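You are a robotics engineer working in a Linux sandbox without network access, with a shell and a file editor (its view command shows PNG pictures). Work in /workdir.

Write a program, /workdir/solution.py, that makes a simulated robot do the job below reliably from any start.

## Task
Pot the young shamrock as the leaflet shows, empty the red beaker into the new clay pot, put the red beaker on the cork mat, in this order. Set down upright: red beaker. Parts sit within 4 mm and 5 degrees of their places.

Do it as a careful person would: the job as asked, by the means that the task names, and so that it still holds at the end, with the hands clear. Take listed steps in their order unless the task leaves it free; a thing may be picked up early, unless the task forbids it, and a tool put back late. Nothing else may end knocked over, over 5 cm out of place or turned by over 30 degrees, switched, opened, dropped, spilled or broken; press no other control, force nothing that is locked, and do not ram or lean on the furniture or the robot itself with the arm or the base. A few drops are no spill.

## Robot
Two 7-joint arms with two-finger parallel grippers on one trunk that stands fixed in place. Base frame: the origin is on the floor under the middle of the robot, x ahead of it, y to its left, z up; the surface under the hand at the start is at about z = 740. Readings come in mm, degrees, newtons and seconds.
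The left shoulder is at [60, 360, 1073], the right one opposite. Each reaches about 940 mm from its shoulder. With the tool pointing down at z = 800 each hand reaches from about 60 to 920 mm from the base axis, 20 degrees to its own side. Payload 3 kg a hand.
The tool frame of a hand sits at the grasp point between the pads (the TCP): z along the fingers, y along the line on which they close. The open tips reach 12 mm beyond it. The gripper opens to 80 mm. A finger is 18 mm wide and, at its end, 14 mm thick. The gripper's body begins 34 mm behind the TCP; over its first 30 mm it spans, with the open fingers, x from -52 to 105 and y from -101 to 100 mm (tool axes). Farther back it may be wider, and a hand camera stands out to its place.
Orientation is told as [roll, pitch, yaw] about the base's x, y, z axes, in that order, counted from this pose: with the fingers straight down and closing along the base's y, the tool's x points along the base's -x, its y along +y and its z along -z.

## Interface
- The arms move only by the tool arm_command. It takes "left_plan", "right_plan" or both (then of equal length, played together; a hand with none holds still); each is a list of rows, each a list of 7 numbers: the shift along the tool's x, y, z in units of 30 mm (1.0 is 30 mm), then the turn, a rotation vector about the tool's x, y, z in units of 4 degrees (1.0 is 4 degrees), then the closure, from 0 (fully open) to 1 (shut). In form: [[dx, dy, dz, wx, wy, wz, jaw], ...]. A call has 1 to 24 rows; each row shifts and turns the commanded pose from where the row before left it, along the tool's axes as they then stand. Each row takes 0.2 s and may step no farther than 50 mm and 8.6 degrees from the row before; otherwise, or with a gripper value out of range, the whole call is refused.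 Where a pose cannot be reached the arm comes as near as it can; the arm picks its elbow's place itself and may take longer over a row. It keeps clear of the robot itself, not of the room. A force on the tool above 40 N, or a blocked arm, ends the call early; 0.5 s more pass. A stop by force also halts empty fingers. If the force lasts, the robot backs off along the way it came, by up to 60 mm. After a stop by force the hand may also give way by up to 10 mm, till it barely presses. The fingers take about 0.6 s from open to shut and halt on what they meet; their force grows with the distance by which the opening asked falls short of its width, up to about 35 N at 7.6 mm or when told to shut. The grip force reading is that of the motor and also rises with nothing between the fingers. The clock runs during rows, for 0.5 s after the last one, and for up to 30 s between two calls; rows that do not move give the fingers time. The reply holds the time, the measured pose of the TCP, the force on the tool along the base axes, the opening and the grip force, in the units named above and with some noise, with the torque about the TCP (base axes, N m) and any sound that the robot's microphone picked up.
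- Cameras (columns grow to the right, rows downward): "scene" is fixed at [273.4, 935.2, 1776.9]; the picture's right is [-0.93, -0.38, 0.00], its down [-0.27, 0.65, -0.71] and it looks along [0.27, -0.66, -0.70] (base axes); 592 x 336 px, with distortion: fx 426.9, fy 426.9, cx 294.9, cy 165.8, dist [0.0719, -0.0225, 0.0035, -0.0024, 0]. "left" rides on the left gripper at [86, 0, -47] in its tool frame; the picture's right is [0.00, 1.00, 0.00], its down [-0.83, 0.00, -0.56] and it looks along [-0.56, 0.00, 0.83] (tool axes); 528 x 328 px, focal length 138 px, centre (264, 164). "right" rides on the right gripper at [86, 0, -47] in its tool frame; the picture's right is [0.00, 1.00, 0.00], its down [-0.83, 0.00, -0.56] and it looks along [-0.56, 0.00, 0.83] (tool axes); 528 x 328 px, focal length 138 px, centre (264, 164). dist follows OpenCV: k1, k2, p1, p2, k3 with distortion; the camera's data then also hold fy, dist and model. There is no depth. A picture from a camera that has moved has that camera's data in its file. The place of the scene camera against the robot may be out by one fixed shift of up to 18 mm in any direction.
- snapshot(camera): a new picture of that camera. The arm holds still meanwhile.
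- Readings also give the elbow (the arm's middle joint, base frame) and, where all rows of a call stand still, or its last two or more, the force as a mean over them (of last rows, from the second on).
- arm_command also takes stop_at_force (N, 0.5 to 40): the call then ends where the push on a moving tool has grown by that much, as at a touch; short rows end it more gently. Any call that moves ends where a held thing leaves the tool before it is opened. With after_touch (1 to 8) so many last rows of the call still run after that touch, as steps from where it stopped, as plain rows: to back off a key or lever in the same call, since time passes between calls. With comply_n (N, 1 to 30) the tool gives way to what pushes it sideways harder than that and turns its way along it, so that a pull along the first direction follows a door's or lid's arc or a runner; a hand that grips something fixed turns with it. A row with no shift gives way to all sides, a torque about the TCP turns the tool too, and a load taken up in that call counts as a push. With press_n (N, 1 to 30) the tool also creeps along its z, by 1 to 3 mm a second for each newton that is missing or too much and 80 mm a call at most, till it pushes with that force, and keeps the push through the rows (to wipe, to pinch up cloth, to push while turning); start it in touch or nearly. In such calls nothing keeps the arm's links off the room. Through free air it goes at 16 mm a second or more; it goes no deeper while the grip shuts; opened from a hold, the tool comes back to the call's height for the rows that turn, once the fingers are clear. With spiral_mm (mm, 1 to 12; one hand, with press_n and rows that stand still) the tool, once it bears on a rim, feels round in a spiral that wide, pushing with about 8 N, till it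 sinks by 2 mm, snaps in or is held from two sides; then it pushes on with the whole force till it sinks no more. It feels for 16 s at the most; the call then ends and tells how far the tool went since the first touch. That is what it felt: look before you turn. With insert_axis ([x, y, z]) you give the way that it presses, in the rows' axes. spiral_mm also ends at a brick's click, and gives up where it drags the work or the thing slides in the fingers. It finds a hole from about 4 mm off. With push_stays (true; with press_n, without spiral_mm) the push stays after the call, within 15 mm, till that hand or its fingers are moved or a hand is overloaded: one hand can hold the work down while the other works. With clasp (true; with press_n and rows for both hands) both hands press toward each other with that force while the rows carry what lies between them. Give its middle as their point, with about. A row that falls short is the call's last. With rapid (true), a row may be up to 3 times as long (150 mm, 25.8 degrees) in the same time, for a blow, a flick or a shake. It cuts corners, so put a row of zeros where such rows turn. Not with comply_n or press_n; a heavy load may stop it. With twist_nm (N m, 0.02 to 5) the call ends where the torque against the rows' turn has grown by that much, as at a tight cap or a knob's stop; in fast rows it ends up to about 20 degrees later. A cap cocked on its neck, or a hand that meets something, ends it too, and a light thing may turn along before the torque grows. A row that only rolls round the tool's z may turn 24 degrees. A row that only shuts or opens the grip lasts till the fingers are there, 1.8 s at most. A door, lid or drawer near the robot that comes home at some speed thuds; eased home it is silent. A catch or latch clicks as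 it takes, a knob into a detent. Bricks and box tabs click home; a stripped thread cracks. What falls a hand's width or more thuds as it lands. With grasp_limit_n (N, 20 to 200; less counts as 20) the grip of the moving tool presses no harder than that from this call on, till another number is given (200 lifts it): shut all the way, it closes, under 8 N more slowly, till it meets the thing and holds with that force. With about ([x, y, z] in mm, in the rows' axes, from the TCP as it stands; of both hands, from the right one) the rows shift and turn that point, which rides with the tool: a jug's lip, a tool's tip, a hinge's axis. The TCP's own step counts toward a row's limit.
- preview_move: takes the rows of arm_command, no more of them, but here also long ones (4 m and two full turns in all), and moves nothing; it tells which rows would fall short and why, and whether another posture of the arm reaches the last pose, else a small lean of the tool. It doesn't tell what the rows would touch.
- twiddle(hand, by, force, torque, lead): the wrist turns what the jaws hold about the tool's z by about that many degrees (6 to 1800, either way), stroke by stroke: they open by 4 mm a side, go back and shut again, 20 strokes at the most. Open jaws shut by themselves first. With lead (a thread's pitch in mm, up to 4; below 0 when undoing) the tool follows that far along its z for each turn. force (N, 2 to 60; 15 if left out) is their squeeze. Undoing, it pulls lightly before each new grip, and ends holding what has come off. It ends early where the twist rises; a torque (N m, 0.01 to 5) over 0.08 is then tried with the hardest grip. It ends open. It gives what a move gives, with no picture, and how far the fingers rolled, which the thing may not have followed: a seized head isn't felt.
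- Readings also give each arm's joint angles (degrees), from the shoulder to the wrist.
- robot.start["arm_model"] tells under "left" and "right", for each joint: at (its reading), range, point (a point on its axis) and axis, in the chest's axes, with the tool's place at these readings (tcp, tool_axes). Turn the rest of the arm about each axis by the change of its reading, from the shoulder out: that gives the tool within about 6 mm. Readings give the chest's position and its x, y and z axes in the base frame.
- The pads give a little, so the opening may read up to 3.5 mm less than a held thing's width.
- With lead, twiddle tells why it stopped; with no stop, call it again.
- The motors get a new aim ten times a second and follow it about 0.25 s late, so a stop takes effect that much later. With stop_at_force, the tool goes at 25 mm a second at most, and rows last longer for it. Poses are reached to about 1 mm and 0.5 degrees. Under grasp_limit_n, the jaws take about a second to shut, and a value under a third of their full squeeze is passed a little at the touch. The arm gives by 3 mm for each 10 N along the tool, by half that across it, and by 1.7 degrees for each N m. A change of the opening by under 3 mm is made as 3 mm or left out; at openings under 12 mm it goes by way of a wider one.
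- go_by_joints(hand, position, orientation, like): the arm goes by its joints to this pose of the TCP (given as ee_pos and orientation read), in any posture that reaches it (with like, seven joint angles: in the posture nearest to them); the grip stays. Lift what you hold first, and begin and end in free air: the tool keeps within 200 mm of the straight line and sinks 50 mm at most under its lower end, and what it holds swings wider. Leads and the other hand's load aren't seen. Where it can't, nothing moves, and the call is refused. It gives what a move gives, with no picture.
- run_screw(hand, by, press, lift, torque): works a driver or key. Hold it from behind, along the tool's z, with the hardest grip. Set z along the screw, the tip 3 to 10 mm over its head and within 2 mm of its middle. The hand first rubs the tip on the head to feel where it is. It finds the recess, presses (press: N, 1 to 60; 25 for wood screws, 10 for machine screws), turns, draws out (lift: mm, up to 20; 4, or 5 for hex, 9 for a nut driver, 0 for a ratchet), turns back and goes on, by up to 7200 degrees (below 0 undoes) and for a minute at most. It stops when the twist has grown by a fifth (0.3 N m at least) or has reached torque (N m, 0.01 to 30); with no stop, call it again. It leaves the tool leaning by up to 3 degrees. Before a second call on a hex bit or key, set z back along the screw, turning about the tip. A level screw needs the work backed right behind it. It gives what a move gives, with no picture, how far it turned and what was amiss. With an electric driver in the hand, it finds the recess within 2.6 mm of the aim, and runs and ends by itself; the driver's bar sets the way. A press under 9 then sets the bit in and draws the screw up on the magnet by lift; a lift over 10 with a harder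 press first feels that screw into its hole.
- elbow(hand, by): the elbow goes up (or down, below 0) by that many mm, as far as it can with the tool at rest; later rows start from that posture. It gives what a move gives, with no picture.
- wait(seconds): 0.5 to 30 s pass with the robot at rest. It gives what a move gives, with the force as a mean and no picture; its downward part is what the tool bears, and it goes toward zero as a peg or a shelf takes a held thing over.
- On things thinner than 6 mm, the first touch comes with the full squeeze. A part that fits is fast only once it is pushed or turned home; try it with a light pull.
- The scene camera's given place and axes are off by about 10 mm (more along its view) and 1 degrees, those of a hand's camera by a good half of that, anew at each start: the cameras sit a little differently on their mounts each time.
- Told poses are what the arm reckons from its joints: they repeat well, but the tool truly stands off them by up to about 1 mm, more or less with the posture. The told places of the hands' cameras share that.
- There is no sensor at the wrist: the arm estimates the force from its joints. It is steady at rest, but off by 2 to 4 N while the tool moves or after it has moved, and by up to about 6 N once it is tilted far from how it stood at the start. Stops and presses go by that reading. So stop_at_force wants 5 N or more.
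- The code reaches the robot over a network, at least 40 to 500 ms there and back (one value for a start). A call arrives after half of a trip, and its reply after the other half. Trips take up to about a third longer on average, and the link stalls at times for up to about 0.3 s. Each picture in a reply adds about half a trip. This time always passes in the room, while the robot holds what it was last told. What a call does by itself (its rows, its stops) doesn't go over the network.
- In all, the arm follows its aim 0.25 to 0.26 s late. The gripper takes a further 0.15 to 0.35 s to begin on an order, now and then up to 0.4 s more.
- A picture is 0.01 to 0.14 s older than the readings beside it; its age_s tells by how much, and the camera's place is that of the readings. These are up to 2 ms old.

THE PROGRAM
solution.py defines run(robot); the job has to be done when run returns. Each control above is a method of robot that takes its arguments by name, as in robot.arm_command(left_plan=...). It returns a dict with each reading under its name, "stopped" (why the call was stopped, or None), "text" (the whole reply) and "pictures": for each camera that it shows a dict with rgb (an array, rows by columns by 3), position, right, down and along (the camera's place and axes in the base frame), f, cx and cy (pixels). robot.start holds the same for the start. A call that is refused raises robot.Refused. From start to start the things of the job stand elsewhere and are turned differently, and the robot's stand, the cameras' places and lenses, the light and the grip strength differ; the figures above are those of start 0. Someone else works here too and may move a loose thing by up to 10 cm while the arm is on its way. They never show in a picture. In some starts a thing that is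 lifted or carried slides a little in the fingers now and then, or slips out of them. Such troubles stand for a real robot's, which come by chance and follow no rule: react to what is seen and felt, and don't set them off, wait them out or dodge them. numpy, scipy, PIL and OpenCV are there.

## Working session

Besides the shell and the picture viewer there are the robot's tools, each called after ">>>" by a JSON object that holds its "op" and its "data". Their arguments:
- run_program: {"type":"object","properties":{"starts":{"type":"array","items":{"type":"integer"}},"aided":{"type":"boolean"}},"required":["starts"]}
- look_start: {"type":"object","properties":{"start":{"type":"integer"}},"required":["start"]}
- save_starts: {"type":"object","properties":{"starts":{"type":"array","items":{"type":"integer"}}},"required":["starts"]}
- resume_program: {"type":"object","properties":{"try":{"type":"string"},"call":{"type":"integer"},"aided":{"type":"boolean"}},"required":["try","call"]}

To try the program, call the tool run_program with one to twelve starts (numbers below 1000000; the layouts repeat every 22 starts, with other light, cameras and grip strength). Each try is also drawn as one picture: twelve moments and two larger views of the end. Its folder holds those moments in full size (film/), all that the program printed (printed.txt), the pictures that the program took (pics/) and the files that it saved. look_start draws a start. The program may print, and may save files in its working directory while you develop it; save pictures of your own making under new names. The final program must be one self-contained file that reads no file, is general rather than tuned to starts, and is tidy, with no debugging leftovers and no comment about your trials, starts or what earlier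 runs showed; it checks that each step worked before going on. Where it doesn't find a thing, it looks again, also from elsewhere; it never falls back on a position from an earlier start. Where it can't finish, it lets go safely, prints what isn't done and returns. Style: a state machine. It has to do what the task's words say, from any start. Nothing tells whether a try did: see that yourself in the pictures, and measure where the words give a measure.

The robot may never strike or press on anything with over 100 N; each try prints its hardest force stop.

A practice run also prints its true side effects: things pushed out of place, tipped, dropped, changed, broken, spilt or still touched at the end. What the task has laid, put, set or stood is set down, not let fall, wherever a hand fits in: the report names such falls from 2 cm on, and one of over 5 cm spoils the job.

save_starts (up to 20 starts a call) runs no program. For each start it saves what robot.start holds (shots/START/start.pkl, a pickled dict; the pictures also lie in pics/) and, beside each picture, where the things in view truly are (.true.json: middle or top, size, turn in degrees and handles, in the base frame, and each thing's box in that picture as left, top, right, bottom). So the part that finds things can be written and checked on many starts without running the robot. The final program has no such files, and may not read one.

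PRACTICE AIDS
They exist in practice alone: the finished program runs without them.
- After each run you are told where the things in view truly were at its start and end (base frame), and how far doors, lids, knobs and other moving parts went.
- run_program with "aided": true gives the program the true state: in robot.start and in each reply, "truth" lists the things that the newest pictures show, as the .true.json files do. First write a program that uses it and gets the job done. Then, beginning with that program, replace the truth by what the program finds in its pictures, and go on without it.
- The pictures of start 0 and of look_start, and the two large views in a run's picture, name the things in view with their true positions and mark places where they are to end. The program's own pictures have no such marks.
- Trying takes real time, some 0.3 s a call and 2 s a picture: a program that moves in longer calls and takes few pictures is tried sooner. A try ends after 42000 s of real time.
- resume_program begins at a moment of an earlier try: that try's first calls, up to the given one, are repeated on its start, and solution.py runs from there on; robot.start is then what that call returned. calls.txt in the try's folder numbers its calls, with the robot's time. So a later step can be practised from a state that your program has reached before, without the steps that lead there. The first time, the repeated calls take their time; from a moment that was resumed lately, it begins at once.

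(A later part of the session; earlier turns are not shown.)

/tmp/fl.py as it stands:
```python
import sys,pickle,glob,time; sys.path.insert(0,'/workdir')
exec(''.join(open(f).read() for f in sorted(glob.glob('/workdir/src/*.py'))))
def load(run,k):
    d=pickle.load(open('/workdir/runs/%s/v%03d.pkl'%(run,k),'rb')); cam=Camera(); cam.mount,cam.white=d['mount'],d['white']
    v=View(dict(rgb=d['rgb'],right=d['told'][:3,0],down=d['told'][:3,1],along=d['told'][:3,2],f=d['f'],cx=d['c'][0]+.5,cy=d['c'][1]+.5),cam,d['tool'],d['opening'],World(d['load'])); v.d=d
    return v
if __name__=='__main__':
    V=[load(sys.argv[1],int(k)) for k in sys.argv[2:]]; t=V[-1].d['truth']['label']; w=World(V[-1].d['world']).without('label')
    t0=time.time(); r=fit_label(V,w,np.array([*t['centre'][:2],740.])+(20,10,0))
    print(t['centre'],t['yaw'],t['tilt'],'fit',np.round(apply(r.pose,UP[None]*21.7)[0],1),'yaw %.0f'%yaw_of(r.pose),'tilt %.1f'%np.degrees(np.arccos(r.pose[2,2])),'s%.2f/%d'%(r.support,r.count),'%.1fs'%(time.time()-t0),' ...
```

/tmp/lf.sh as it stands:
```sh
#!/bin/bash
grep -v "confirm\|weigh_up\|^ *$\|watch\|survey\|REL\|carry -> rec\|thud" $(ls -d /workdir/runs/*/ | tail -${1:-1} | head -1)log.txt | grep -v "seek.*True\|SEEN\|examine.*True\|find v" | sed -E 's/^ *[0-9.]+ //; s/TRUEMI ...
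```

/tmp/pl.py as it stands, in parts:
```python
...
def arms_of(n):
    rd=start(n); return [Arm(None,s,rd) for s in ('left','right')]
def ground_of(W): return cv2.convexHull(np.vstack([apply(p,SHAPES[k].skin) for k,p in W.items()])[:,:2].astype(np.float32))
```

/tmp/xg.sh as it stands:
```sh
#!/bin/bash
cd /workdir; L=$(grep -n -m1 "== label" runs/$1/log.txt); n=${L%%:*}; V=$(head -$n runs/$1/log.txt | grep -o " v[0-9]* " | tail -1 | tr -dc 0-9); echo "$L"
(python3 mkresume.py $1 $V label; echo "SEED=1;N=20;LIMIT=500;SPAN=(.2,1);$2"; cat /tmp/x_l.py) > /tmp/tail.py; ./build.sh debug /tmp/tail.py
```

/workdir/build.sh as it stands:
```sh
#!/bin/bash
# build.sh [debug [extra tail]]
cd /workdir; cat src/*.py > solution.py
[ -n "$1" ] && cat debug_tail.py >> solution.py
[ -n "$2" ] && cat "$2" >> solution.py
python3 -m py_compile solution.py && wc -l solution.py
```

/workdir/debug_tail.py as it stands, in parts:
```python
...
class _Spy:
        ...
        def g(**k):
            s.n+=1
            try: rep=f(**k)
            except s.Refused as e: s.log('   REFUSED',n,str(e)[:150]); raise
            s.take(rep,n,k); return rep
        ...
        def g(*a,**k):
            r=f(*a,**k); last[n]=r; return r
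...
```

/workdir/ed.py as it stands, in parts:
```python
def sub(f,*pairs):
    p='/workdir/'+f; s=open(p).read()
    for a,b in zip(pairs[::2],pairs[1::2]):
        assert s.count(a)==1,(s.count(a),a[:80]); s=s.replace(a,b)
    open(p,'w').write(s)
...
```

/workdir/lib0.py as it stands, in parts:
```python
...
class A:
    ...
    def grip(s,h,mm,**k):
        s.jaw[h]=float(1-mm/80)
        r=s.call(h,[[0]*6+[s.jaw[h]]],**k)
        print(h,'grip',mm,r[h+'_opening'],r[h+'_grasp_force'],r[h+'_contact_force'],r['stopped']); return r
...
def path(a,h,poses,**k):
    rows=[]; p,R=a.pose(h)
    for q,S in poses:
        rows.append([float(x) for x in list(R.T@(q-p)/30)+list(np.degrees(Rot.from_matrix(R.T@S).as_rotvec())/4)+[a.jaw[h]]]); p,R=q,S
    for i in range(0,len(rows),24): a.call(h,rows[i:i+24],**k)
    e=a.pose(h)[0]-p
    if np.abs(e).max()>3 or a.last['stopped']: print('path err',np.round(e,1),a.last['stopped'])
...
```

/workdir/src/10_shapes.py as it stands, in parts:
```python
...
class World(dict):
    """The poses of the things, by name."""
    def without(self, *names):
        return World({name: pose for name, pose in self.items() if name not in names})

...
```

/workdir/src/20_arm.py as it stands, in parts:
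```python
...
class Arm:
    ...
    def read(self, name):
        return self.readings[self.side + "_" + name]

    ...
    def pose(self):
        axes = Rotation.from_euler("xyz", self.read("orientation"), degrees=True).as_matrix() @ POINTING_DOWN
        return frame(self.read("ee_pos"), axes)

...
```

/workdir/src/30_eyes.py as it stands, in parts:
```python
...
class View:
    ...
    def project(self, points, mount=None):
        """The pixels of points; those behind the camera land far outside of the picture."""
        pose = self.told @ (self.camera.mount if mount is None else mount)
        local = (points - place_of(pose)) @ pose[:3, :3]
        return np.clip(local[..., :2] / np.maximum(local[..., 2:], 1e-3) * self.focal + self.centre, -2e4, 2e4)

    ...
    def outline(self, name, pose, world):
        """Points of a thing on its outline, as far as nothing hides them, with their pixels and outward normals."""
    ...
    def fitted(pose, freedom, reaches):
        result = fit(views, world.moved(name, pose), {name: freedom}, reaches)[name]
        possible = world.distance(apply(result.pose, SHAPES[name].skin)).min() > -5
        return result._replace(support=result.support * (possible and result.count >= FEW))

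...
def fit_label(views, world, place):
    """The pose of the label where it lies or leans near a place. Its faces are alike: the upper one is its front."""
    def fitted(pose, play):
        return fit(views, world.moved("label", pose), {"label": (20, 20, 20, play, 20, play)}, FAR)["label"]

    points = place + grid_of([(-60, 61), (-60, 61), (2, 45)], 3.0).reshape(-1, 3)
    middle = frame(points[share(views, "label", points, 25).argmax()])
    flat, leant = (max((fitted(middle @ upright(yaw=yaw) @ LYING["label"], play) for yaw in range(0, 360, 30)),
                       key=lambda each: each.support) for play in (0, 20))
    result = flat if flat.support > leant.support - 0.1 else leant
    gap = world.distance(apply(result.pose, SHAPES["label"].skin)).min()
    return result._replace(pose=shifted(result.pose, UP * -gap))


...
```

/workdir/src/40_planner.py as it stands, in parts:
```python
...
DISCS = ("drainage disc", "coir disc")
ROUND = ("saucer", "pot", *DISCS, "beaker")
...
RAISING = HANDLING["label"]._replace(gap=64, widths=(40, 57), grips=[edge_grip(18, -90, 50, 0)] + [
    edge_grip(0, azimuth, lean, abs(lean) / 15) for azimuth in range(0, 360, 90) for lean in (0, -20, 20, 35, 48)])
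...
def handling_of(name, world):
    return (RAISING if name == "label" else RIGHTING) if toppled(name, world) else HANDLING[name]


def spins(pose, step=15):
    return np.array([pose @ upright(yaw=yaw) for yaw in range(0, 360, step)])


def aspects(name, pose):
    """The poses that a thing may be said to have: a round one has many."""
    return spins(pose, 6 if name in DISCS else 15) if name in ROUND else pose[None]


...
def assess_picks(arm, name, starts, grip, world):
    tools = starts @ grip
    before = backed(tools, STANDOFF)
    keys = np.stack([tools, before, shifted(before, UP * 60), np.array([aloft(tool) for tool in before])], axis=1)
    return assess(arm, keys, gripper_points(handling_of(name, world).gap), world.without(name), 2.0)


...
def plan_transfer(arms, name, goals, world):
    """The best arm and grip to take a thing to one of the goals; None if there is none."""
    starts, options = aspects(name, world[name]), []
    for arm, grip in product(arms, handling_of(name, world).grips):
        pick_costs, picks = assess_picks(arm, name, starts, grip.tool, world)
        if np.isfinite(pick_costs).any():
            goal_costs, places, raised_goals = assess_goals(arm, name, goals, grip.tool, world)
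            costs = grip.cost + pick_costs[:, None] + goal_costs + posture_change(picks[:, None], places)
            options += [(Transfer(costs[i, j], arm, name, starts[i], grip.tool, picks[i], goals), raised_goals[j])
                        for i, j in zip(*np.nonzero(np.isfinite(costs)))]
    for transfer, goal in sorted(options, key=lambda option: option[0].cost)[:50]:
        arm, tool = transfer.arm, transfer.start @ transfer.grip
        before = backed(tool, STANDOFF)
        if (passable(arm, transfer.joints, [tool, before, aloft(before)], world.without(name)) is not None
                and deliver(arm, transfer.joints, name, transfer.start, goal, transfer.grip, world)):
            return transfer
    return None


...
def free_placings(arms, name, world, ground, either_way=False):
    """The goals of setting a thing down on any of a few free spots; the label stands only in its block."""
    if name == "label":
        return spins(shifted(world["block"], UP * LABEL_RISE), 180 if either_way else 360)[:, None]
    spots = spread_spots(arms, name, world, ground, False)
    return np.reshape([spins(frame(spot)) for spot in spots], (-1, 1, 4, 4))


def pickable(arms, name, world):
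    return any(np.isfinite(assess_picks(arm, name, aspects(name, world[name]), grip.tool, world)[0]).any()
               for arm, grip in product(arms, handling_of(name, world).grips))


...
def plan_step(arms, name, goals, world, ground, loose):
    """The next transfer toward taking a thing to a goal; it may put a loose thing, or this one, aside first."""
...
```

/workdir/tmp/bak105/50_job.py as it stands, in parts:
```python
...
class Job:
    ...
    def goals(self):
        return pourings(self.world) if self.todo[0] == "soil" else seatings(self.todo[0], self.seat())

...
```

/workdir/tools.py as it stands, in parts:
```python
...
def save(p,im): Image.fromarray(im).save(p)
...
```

```bash
cd /workdir; grep -A22 SLIP runs/175_start1051/log.txt | cut -c1-140 | head -16; cat > /tmp/vl.py <<'E'
exec(open('/tmp/fl.py').read().split("if __name__")[0])
from PIL import Image, ImageDraw
run=sys.argv[1]; V=[load(run,int(k)) for k in sys.argv[2:]]; t=V[-1].d['truth']['label']; w=World(V[-1].d['world']).without('label')
r=fit_label(V,w,np.array([*t['centre'][:2],740.])+(10,10,0)); print(t); print(np.round(r.pose,2),r.support)
W=Image.new('RGB',(400*len(V),400))
for k,v in enumerate(V):
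    px=v.project(np.array([t['centre']],float))[0].astype(int); im=Image.fromarray(v.d['rgb']).crop((px[0]-50,px[1]-50,px[0]+50,px[1]+50)).resize((400,400),Image.BICUBIC); D=ImageDraw.Draw(im)
    for p in (v.outline('label',r.pose,w)[1]-px+50.5)*4: D.point(tuple(p),fill=(0,0,255))
    W.paste(im.rotate(180),(400*k,0))
W.save('/workdir/tmp/a.png')
E
python3 /tmp/vl.py 175_start1051 18 19 20
```

```text
358.4 #56 SLIP f0.31 from z787 [646.0, -129.0, 768.0] TRUEMISS (108.1,-33.6) z740 tilt90
358.4 #56 carry -> recover 
365.6 #62 find v17 label False 0.69 s0.43/90 e(2.0,5.5,0.7 y75 t0/90) 
391.3 #74 inspect v20 INSPECT label True s0.76/182 e(-0.2,0.4,3.3 y101 t101/90) 
391.3 #74 seek v20 label True e(-0.2,0.4,3.3 y101 t101/90) 
391.3 #74 choose == label: beaker left grip0 cost2 ASIDE [620. 340. 740.] (0s cpu)
404.3 #79 confirm v21 beaker True s0.99/118 e(0.0,-0.0,-0.1) 
406.4 #81 confirm v22 beaker True s1.00/136 e(-0.1,0.1,-0.1) 
408.5 #83 confirm v23 beaker True s0.98/165 e(0.1,0.0,-0.1) 
410.6 #85 confirm v24 beaker True s0.95/198 e(0.1,0.1,-0.1) 
412.7 #87 confirm v25 beaker True s0.93/227 e(-0.0,-0.1,-0.1) 
415.0 #89 confirm v26 beaker True s0.91/250 e(-0.1,0.6,-0.1) 
417.1 #91 confirm v27 beaker True s0.90/250 e(0.1,0.3,-0.1) 
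419.0 #93 confirm v28 beaker True s0.94/181 e(0.2,0.1,-0.1) 
424.1 #97 weigh_up v29 True o54.0 priore(-0.3,-0.1,-0.1) s1.00/21 e(-0.3,-0.1,-0.1) 
424.1 #97 grasp open 54.0 -> carry intool [ 0.3 -0.3  0.5] 
{'name': 'yellow name label', 'centre': [646.0, -129.0, 768.0], 'size': [56.0, 4.0, 44.0], 'yaw': 156.0, 'tilt': 90, 'foot_top_z': [740.0, 796.0]}
[[-5.0000e-02 -9.1000e-01  4.0000e-01  6.3687e+02]
 [-2.3000e-01  4.0000e-01  8.9000e-01 -1.4820e+02]
 [-9.7000e-01 -5.0000e-02 -2.3000e-01  7.7694e+02]
 [ 0.0000e+00  0.0000e+00  0.0000e+00  1.0000e+00]] 0.6988636363636364
```

View /workdir/tmp/a.png

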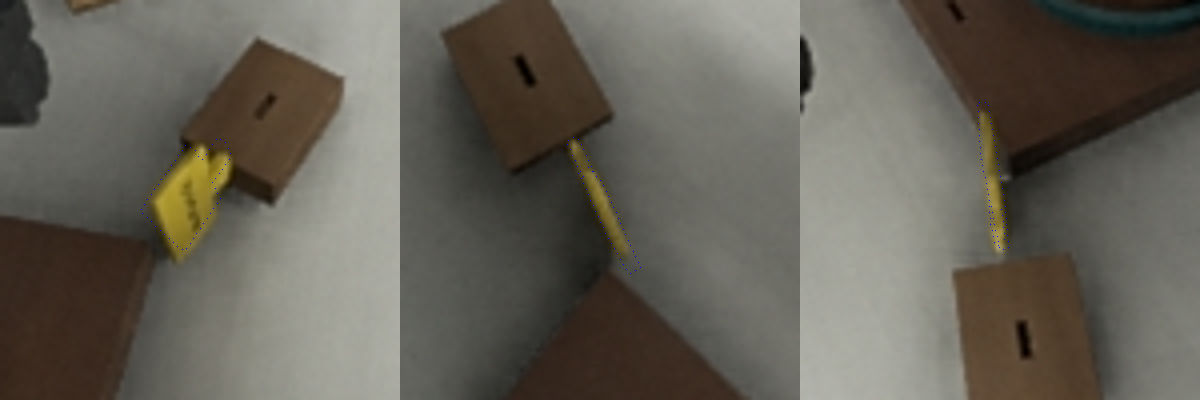

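```bash
cd /workdir; grep -n "toppled(" src/*.py; python3 - <<'E'
import sys,re; sys.path.insert(0,'/workdir')
from ed import *
P='src/40_planner.py'; J='src/50_job.py'
sub('src/30_eyes.py','''    result = flat if flat.support > leant.support - 0.1 else leant
''','''    result = flat if flat.support > leant.support - 0.1 else fitted(fitted(leant.pose, 20).pose, 20)
''')
sub('src/30_eyes.py','''"""The pose of the label where it lies or leans near a place. Its faces are alike: the upper one is its front."""''','''"""The pose of the label where it lies or leans near a place."""''')
sub(P,'''def aspects(name, pose):
    """The poses that a thing may be said to have: a round one has many."""
    return spins(pose, 6 if name in DISCS else 15) if name in ROUND else pose[None]
''','''def aspects(name, world):
    """The poses that a thing may be said to have: a round one has many, and the faces of a fallen label are alike."""
    if name in ROUND:
        return spins(world[name], 6 if name in DISCS else 15)
    return spins(world[name], 180 if handling_of(name, world) is RAISING else 360)
''')
sub(P,'starts, options = aspects(name, world[name]), []','starts, options = aspects(name, world), []')
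sub(P,'aspects(name, world[name]), grip.tool','aspects(name, world), grip.tool')
E
python3 /tmp/vl.py 175_start1051 18 19 20; cat > /tmp/pv.py <<'E'
exec(open('/tmp/pl.py').read())
import pickle
exec(open('/tmp/fl.py').read().split("if __name__")[0].split('\n',2)[2])
run=sys.argv[1]; V=[load(run,int(k)) for k in sys.argv[2:]]; t=V[-1].d['truth']['label']; W=World(V[-1].d['world']); K='label'
W[K]=fit_label(V,W.without(K),np.array([*t['centre'][:2],740.])).pose; arms=arms_of(0); ground=ground_of(W)
for a in arms: a.daring=True
for a in arms: print(a.side,[(i,np.round(c,1).tolist()) for i,g in enumerate(RAISING.grips) for c in [assess_picks(a,K,aspects(K,W),g.tool,W)[0]] if np.isfinite(c).any()])
T=plan_step(arms,K,free_placings(arms,K,W,ground,True),W,ground,['beaker',K]); print(T and (T.name,T.arm.side,T.cost,np.round(T.goals[0,0],1)))
E
python3 /tmp/pv.py 175_start1051 18 19 20
```

```text
src/30_eyes.py:351:def fit_toppled(views, world, place):
src/40_planner.py:102:def toppled(name, world):
src/40_planner.py:107:    return (RAISING if name == "label" else RIGHTING) if toppled(name, world) else HANDLING[name]
src/40_planner.py:349:            aside = upright(*spot, yaw) @ (LYING[name] if other == name and toppled(name, world) else frame())
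src/50_job.py:147:        rise, up = (30.0, self.world[name][2, :3]) if toppled(name, self.world) else (rise, UP)
src/50_job.py:335:        if step == "soil" or toppled(step, self.world):
src/50_job.py:360:        if self.jolted or toppled(name, world):
src/50_job.py:426:        if result.count < FEW or toppled(name, self.world) or name == "shamrock" and result.pose[2, 3] > TABLE + 20:
{'name': 'yellow name label', 'centre': [646.0, -129.0, 768.0], 'size': [56.0, 4.0, 44.0], 'yaw': 156.0, 'tilt': 90, 'foot_top_z': [740.0, 796.0]}
[[ 1.0000e-02 -9.2000e-01  4.0000e-01  6.3632e+02]
 [-3.0000e-02  4.0000e-01  9.2000e-01 -1.5002e+02]
 [-1.0000e+00 -2.0000e-02 -2.0000e-02  7.6855e+02]
 [ 0.0000e+00  0.0000e+00  0.0000e+00  1.0000e+00]] 0.9161676646706587
left [(11, [3.3, inf]), (13, [2.5, inf]), (14, [3.3, inf])]
right [(3, [6.1, inf]), (4, [2.1, inf]), (11, [1.8, inf]), (12, [2.5, inf]), (13, [2.0, inf]), (14, [3.0, inf])]
('label', 'right', np.float64(5.519267768973972), array([[-5.000e-01, -0.000e+00, -9.000e-01,  6.191e+02],
       [ 9.000e-01, -0.000e+00, -5.000e-01,  1.310e+02],
       [ 0.000e+00, -1.000e+00,  0.000e+00,  7.420e+02],
       [ 0.000e+00,  0.000e+00,  0.000e+00,  1.000e+00]]))
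```

```bash
cd /workdir; /tmp/xg.sh 156_start1051 'SEED=1;LIMIT=600'
```

```text
72:274.2 #139 choose == label: beaker left grip0 cost3 ASIDE [600. 220. 740.] (1s cpu)
2116 solution.py
```

>>> {"op": "resume_program", "data": {"try": "156_start1051", "call": 139, "aided": true}}

```text
start 1051: the program ran to its end; ended at 1221 s after 560 calls; force stops 0; side effects: none; picture: runs/176_start1051/film.png
truly, at the start (base frame, mm): wooden pot stand middle [769.0, -23.0, 750.0], turned -91.0 degrees; yellow name label middle [627.0, -185.0, 769.0], turned -111.0 degrees; glazed saucer middle [648.0, 228.0, 753.0], turned -1.0 degrees; new clay pot middle [867.0, 312.0, 783.0], turned 82.0 degrees; drainage disc middle [642.0, 467.0, 746.0], turned -122.0 degrees; coir disc middle [774.0, 154.0, 747.0], turned -65.0 degrees; young shamrock middle [823.0, -156.0, 763.0], turned -2.0 degrees; red beaker middle [572.0, -20.0, 810.0], turned -14.0 degrees; cork mat top [729.0, -318.0, 745.0], turned 124.0 degrees; third young leaf tuft middle [799.0, -148.0, 838.0], turned to 0.0 degrees (shut -45.0, open 60.0); fourth young leaf tuft middle [807.0, -177.0, 836.0], turned to 0.0 degrees (shut -45.0, open 60.0); second young leaf tuft middle [824.0, -128.0, 834.0], turned to 0.0 degrees (shut -45.0, open 60.0); fifth young leaf tuft middle [838.0, -179.0, 834.0], turned to 0.0 degrees (shut -45.0, open 60.0); first young leaf tuft middle [852.0, -149.0, 830.0], turned to 0.0 degrees (shut -45.0, open 60.0); little label block middle [627.0, -185.0, 750.0], turned -111.0 degrees; cork mat middle [729.0, -318.0, 743.0], turned 124.0 degrees
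truly, at the end (base frame, mm): wooden pot stand middle [769.0, -23.0, 750.0], turned -91.0 degrees; yellow name label middle [681.0, -21.0, 769.0], turned 89.0 degrees; glazed saucer middle [784.0, -22.0, 759.0], turned -33.0 degrees; new clay pot middle [784.0, -22.0, 795.0], turned 68.0 degrees; young shamrock middle [785.0, -23.0, 807.0], turned 0.0 degrees; red beaker middle [602.0, 240.0, 810.0], turned 18.0 degrees; cork mat top [729.0, -318.0, 745.0], turned 124.0 degrees
truly, parts that move: third young leaf tuft turns from -45 (shut) to 60 (open) degrees: 0 at the start, 0 to 0.1 on the way, 0.1 at the end; fourth young leaf tuft turns from -45 (shut) to 60 (open) degrees: 0 at the start, -0.7 to 0 on the way, -0.7 at the end; second young leaf tuft turns from -45 (shut) to 60 (open) degrees: 0 at the start, -0.6 to 0 on the way, -0.6 at the end; fifth young leaf tuft turns from -45 (shut) to 60 (open) degrees: 0 at the start, 0 to 0 on the way, -0 at the end; first young leaf tuft turns from -45 (shut) to 60 (open) degrees: 0 at the start, 0 to 0 on the way, -0 at the end
```

```bash
cd /workdir; /tmp/lf.sh
```

```text
#0 choose == label: beaker left grip0 cost3 ASIDE [600. 240. 740.] 
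#25 grasp open 54.3 -> carry
#29    STOP the force on the tool changed by as much as was asked; the c
#35 set_down -> check goal z740 (533.6,-206.7) z740 tilt0 
#40 choose == label: label left grip0 cost5  
#53 grasp open 55.9 -> carry
#56 SLIP f0.31 from z787 [628.0, -185.0, 769.0] (164.4,-50.7) z747 tilt0
#64 choose == label: label left grip0 cost5  
#74 grasp open 55.9 -> carry
#77 SLIP f0.88 from z787 [686.0, -66.0, 763.0] (44.4,5.3) z761 tilt90
#96 inspect v27 INSPECT label True s0.97/234 e(0.1,-0.3,-0.8 y1 t90/90) 
#96 choose == label: label right grip110 cost13 ASIDE [580. -18. 742.] 
#113 grasp open 54.8 -> carry
#119 set_down -> check goal z744 (20.3,-101.2) z740 tilt90 
#124 choose == label: label left grip0 cost8  
#131 approach -> recover 
#145 inspect v40 INSPECT label True s0.92/224 e(-0.2,-0.0,0.0 y-1 t90/90) 
#145 choose == label: label right grip100 cost10 ASIDE [ 627. -185.  747.] 
#162 grasp open 54.8 -> carry
#169 DABS 1 [-0.7 -0.2] tilt 0
#172 set_down -> check goal z747 (164.5,-51.7) z747 tilt0 
#177 choose == label: label left grip0 cost5  
#189 grasp open 55.9 -> carry
#192 SLIP f0.81 from z787 [624.0, -71.0, 742.0] (50.5,-56.6) z740 tilt90
#210 inspect v56 INSPECT label True s0.97/221 e(-0.9,0.3,0.0 y-180 t90/90) 
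#210 choose == label: label right grip100 cost9 ASIDE [ 627. -186.  747.] 
#227 grasp open 54.8 -> carry
#232 DABS 1 [0.5 0.2] tilt 1
#235 set_down -> check goal z747 (165.5,-51.6) z747 tilt0 
#240 choose == label: label left grip0 cost5  
#252 grasp open 55.9 -> carry
#255 SLIP f0.40 from z787 [669.0, -135.0, 742.0] (113.7,-10.5) z740 tilt90
#273 inspect v72 INSPECT label True s0.95/201 e(0.2,0.0,0.0 y1 t90/90) 
#273 choose == label: label right grip116 cost8 ASIDE [580. -82. 742.] 
#287 grasp open 54.9 -> carry
#293 set_down -> check goal z744 (40.3,-100.8) z740 tilt90 
#298 choose == label: label right grip0 cost9  
#303 approach -> recover 
#317 inspect v85 INSPECT label True s0.96/234 e(-0.0,0.5,0.0 y0 t90/90) 
#317 choose == label: label right grip100 cost9 ASIDE [ 627. -186.  747.] 
#329 grasp open 54.8 -> carry
#335 DABS 1 [0.4 0.3] tilt 0
#338 set_down -> check goal z747 (165.5,-51.6) z747 tilt0 
#343 choose == label: label left grip0 cost5  
#355 grasp open 55.9 -> carry
#358 SLIP f0.60 from z787 [658.0, -132.0, 753.0] (110.9,-21.6) z740 tilt90
#376 inspect v101 INSPECT label True s0.97/205 e(-0.4,-0.4,1.0 y-180 t91/90) 
#376 choose == label: label right grip111 cost8 ASIDE [580. -82. 742.] 
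#395 grasp open 42.8 -> carry
#401 set_down -> check goal z744 (40.3,-99.8) z740 tilt90 
#406 examine v109 label False s0.54/67 e(-0.4,-11.9,21.7 y-180 t0/90) 
#416 inspect v114 INSPECT label True s0.94/236 e(-0.3,-0.5,0.0 y179 t90/90) 
#416 choose == label: label right grip100 cost9 ASIDE [ 627. -188.  747.] 
#428 grasp open 54.8 -> carry
#434 DABS 1 [-0.3  0.3] tilt 0
#437 set_down -> check goal z747 (167.5,-51.6) z747 tilt0 
#442 choose == label: label left grip0 cost5  
#454 grasp open 55.4 -> carry
#457 SLIP f0.56 from z787 [665.0, -137.0, 742.0] (115.8,-14.5) z740 tilt90
#475 inspect v130 INSPECT label True s0.89/205 e(-0.3,-0.0,0.0 y1 t90/90) 
#475 choose == label: label right grip116 cost7 ASIDE [580. -82. 742.] 
#489 grasp open 54.9 -> carry
#495 set_down -> check goal z744 (41.3,-99.8) z740 tilt90 
#500 examine v137 label False s0.54/65 e(-1.3,-11.4,21.7 y1 t0/90) 
#510 inspect v142 INSPECT label True s0.94/239 e(-0.4,0.0,0.0 y0 t90/90) 
#510 choose == label: label right grip100 cost9 ASIDE [ 626. -188.  747.] 
#522 grasp open 54.8 -> carry
#528 DABS 1 [-0.1 -0.6] tilt 0
#531 set_down -> check goal z747 (168.5,-51.6) z747 tilt0 
#536 choose == label: label left grip0 cost5  
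#548 grasp open 55.9 -> carry
#553 DABS 1 [-0.5  0.4] tilt 0
#556 set_down -> check goal z747 (-0.5,-0.5) z747 tilt0 
#560 END todo [] [] sauc (-1.3,-1.0) z746 tilt0 pot (-1.3,-1.0) z752 tilt0 drai (-2.2,-2.0) z759 tilt0 coir (-1.3,-1.0) 
```

```bash
cd /workdir; ls; wc -l src/*; cat build.sh
```

```text
__pycache__
build.sh
bundle.py
carve.py
carve2.py
debug_tail.py
ed.py
ev.py
kin.py
lg.py
lg.sh
lib0.py
measure.py
mkresume.py
pics
runs
search.py
shots
show.py
showlog.py
showlog2.py
sm.sh
solution.py
src
start0
tmp
tools.py
xl.sh
xp.sh
xr.sh
xw.sh
   107 src/00_head.py
   140 src/10_shapes.py
   184 src/20_arm.py
   441 src/30_eyes.py
   460 src/40_planner.py
   615 src/50_job.py
  1947 total
#!/bin/bash
# build.sh [debug [extra tail]]
cd /workdir; cat src/*.py > solution.py
[ -n "$1" ] && cat debug_tail.py >> solution.py
[ -n "$2" ] && cat "$2" >> solution.py
python3 -m py_compile solution.py && wc -l solution.py
```

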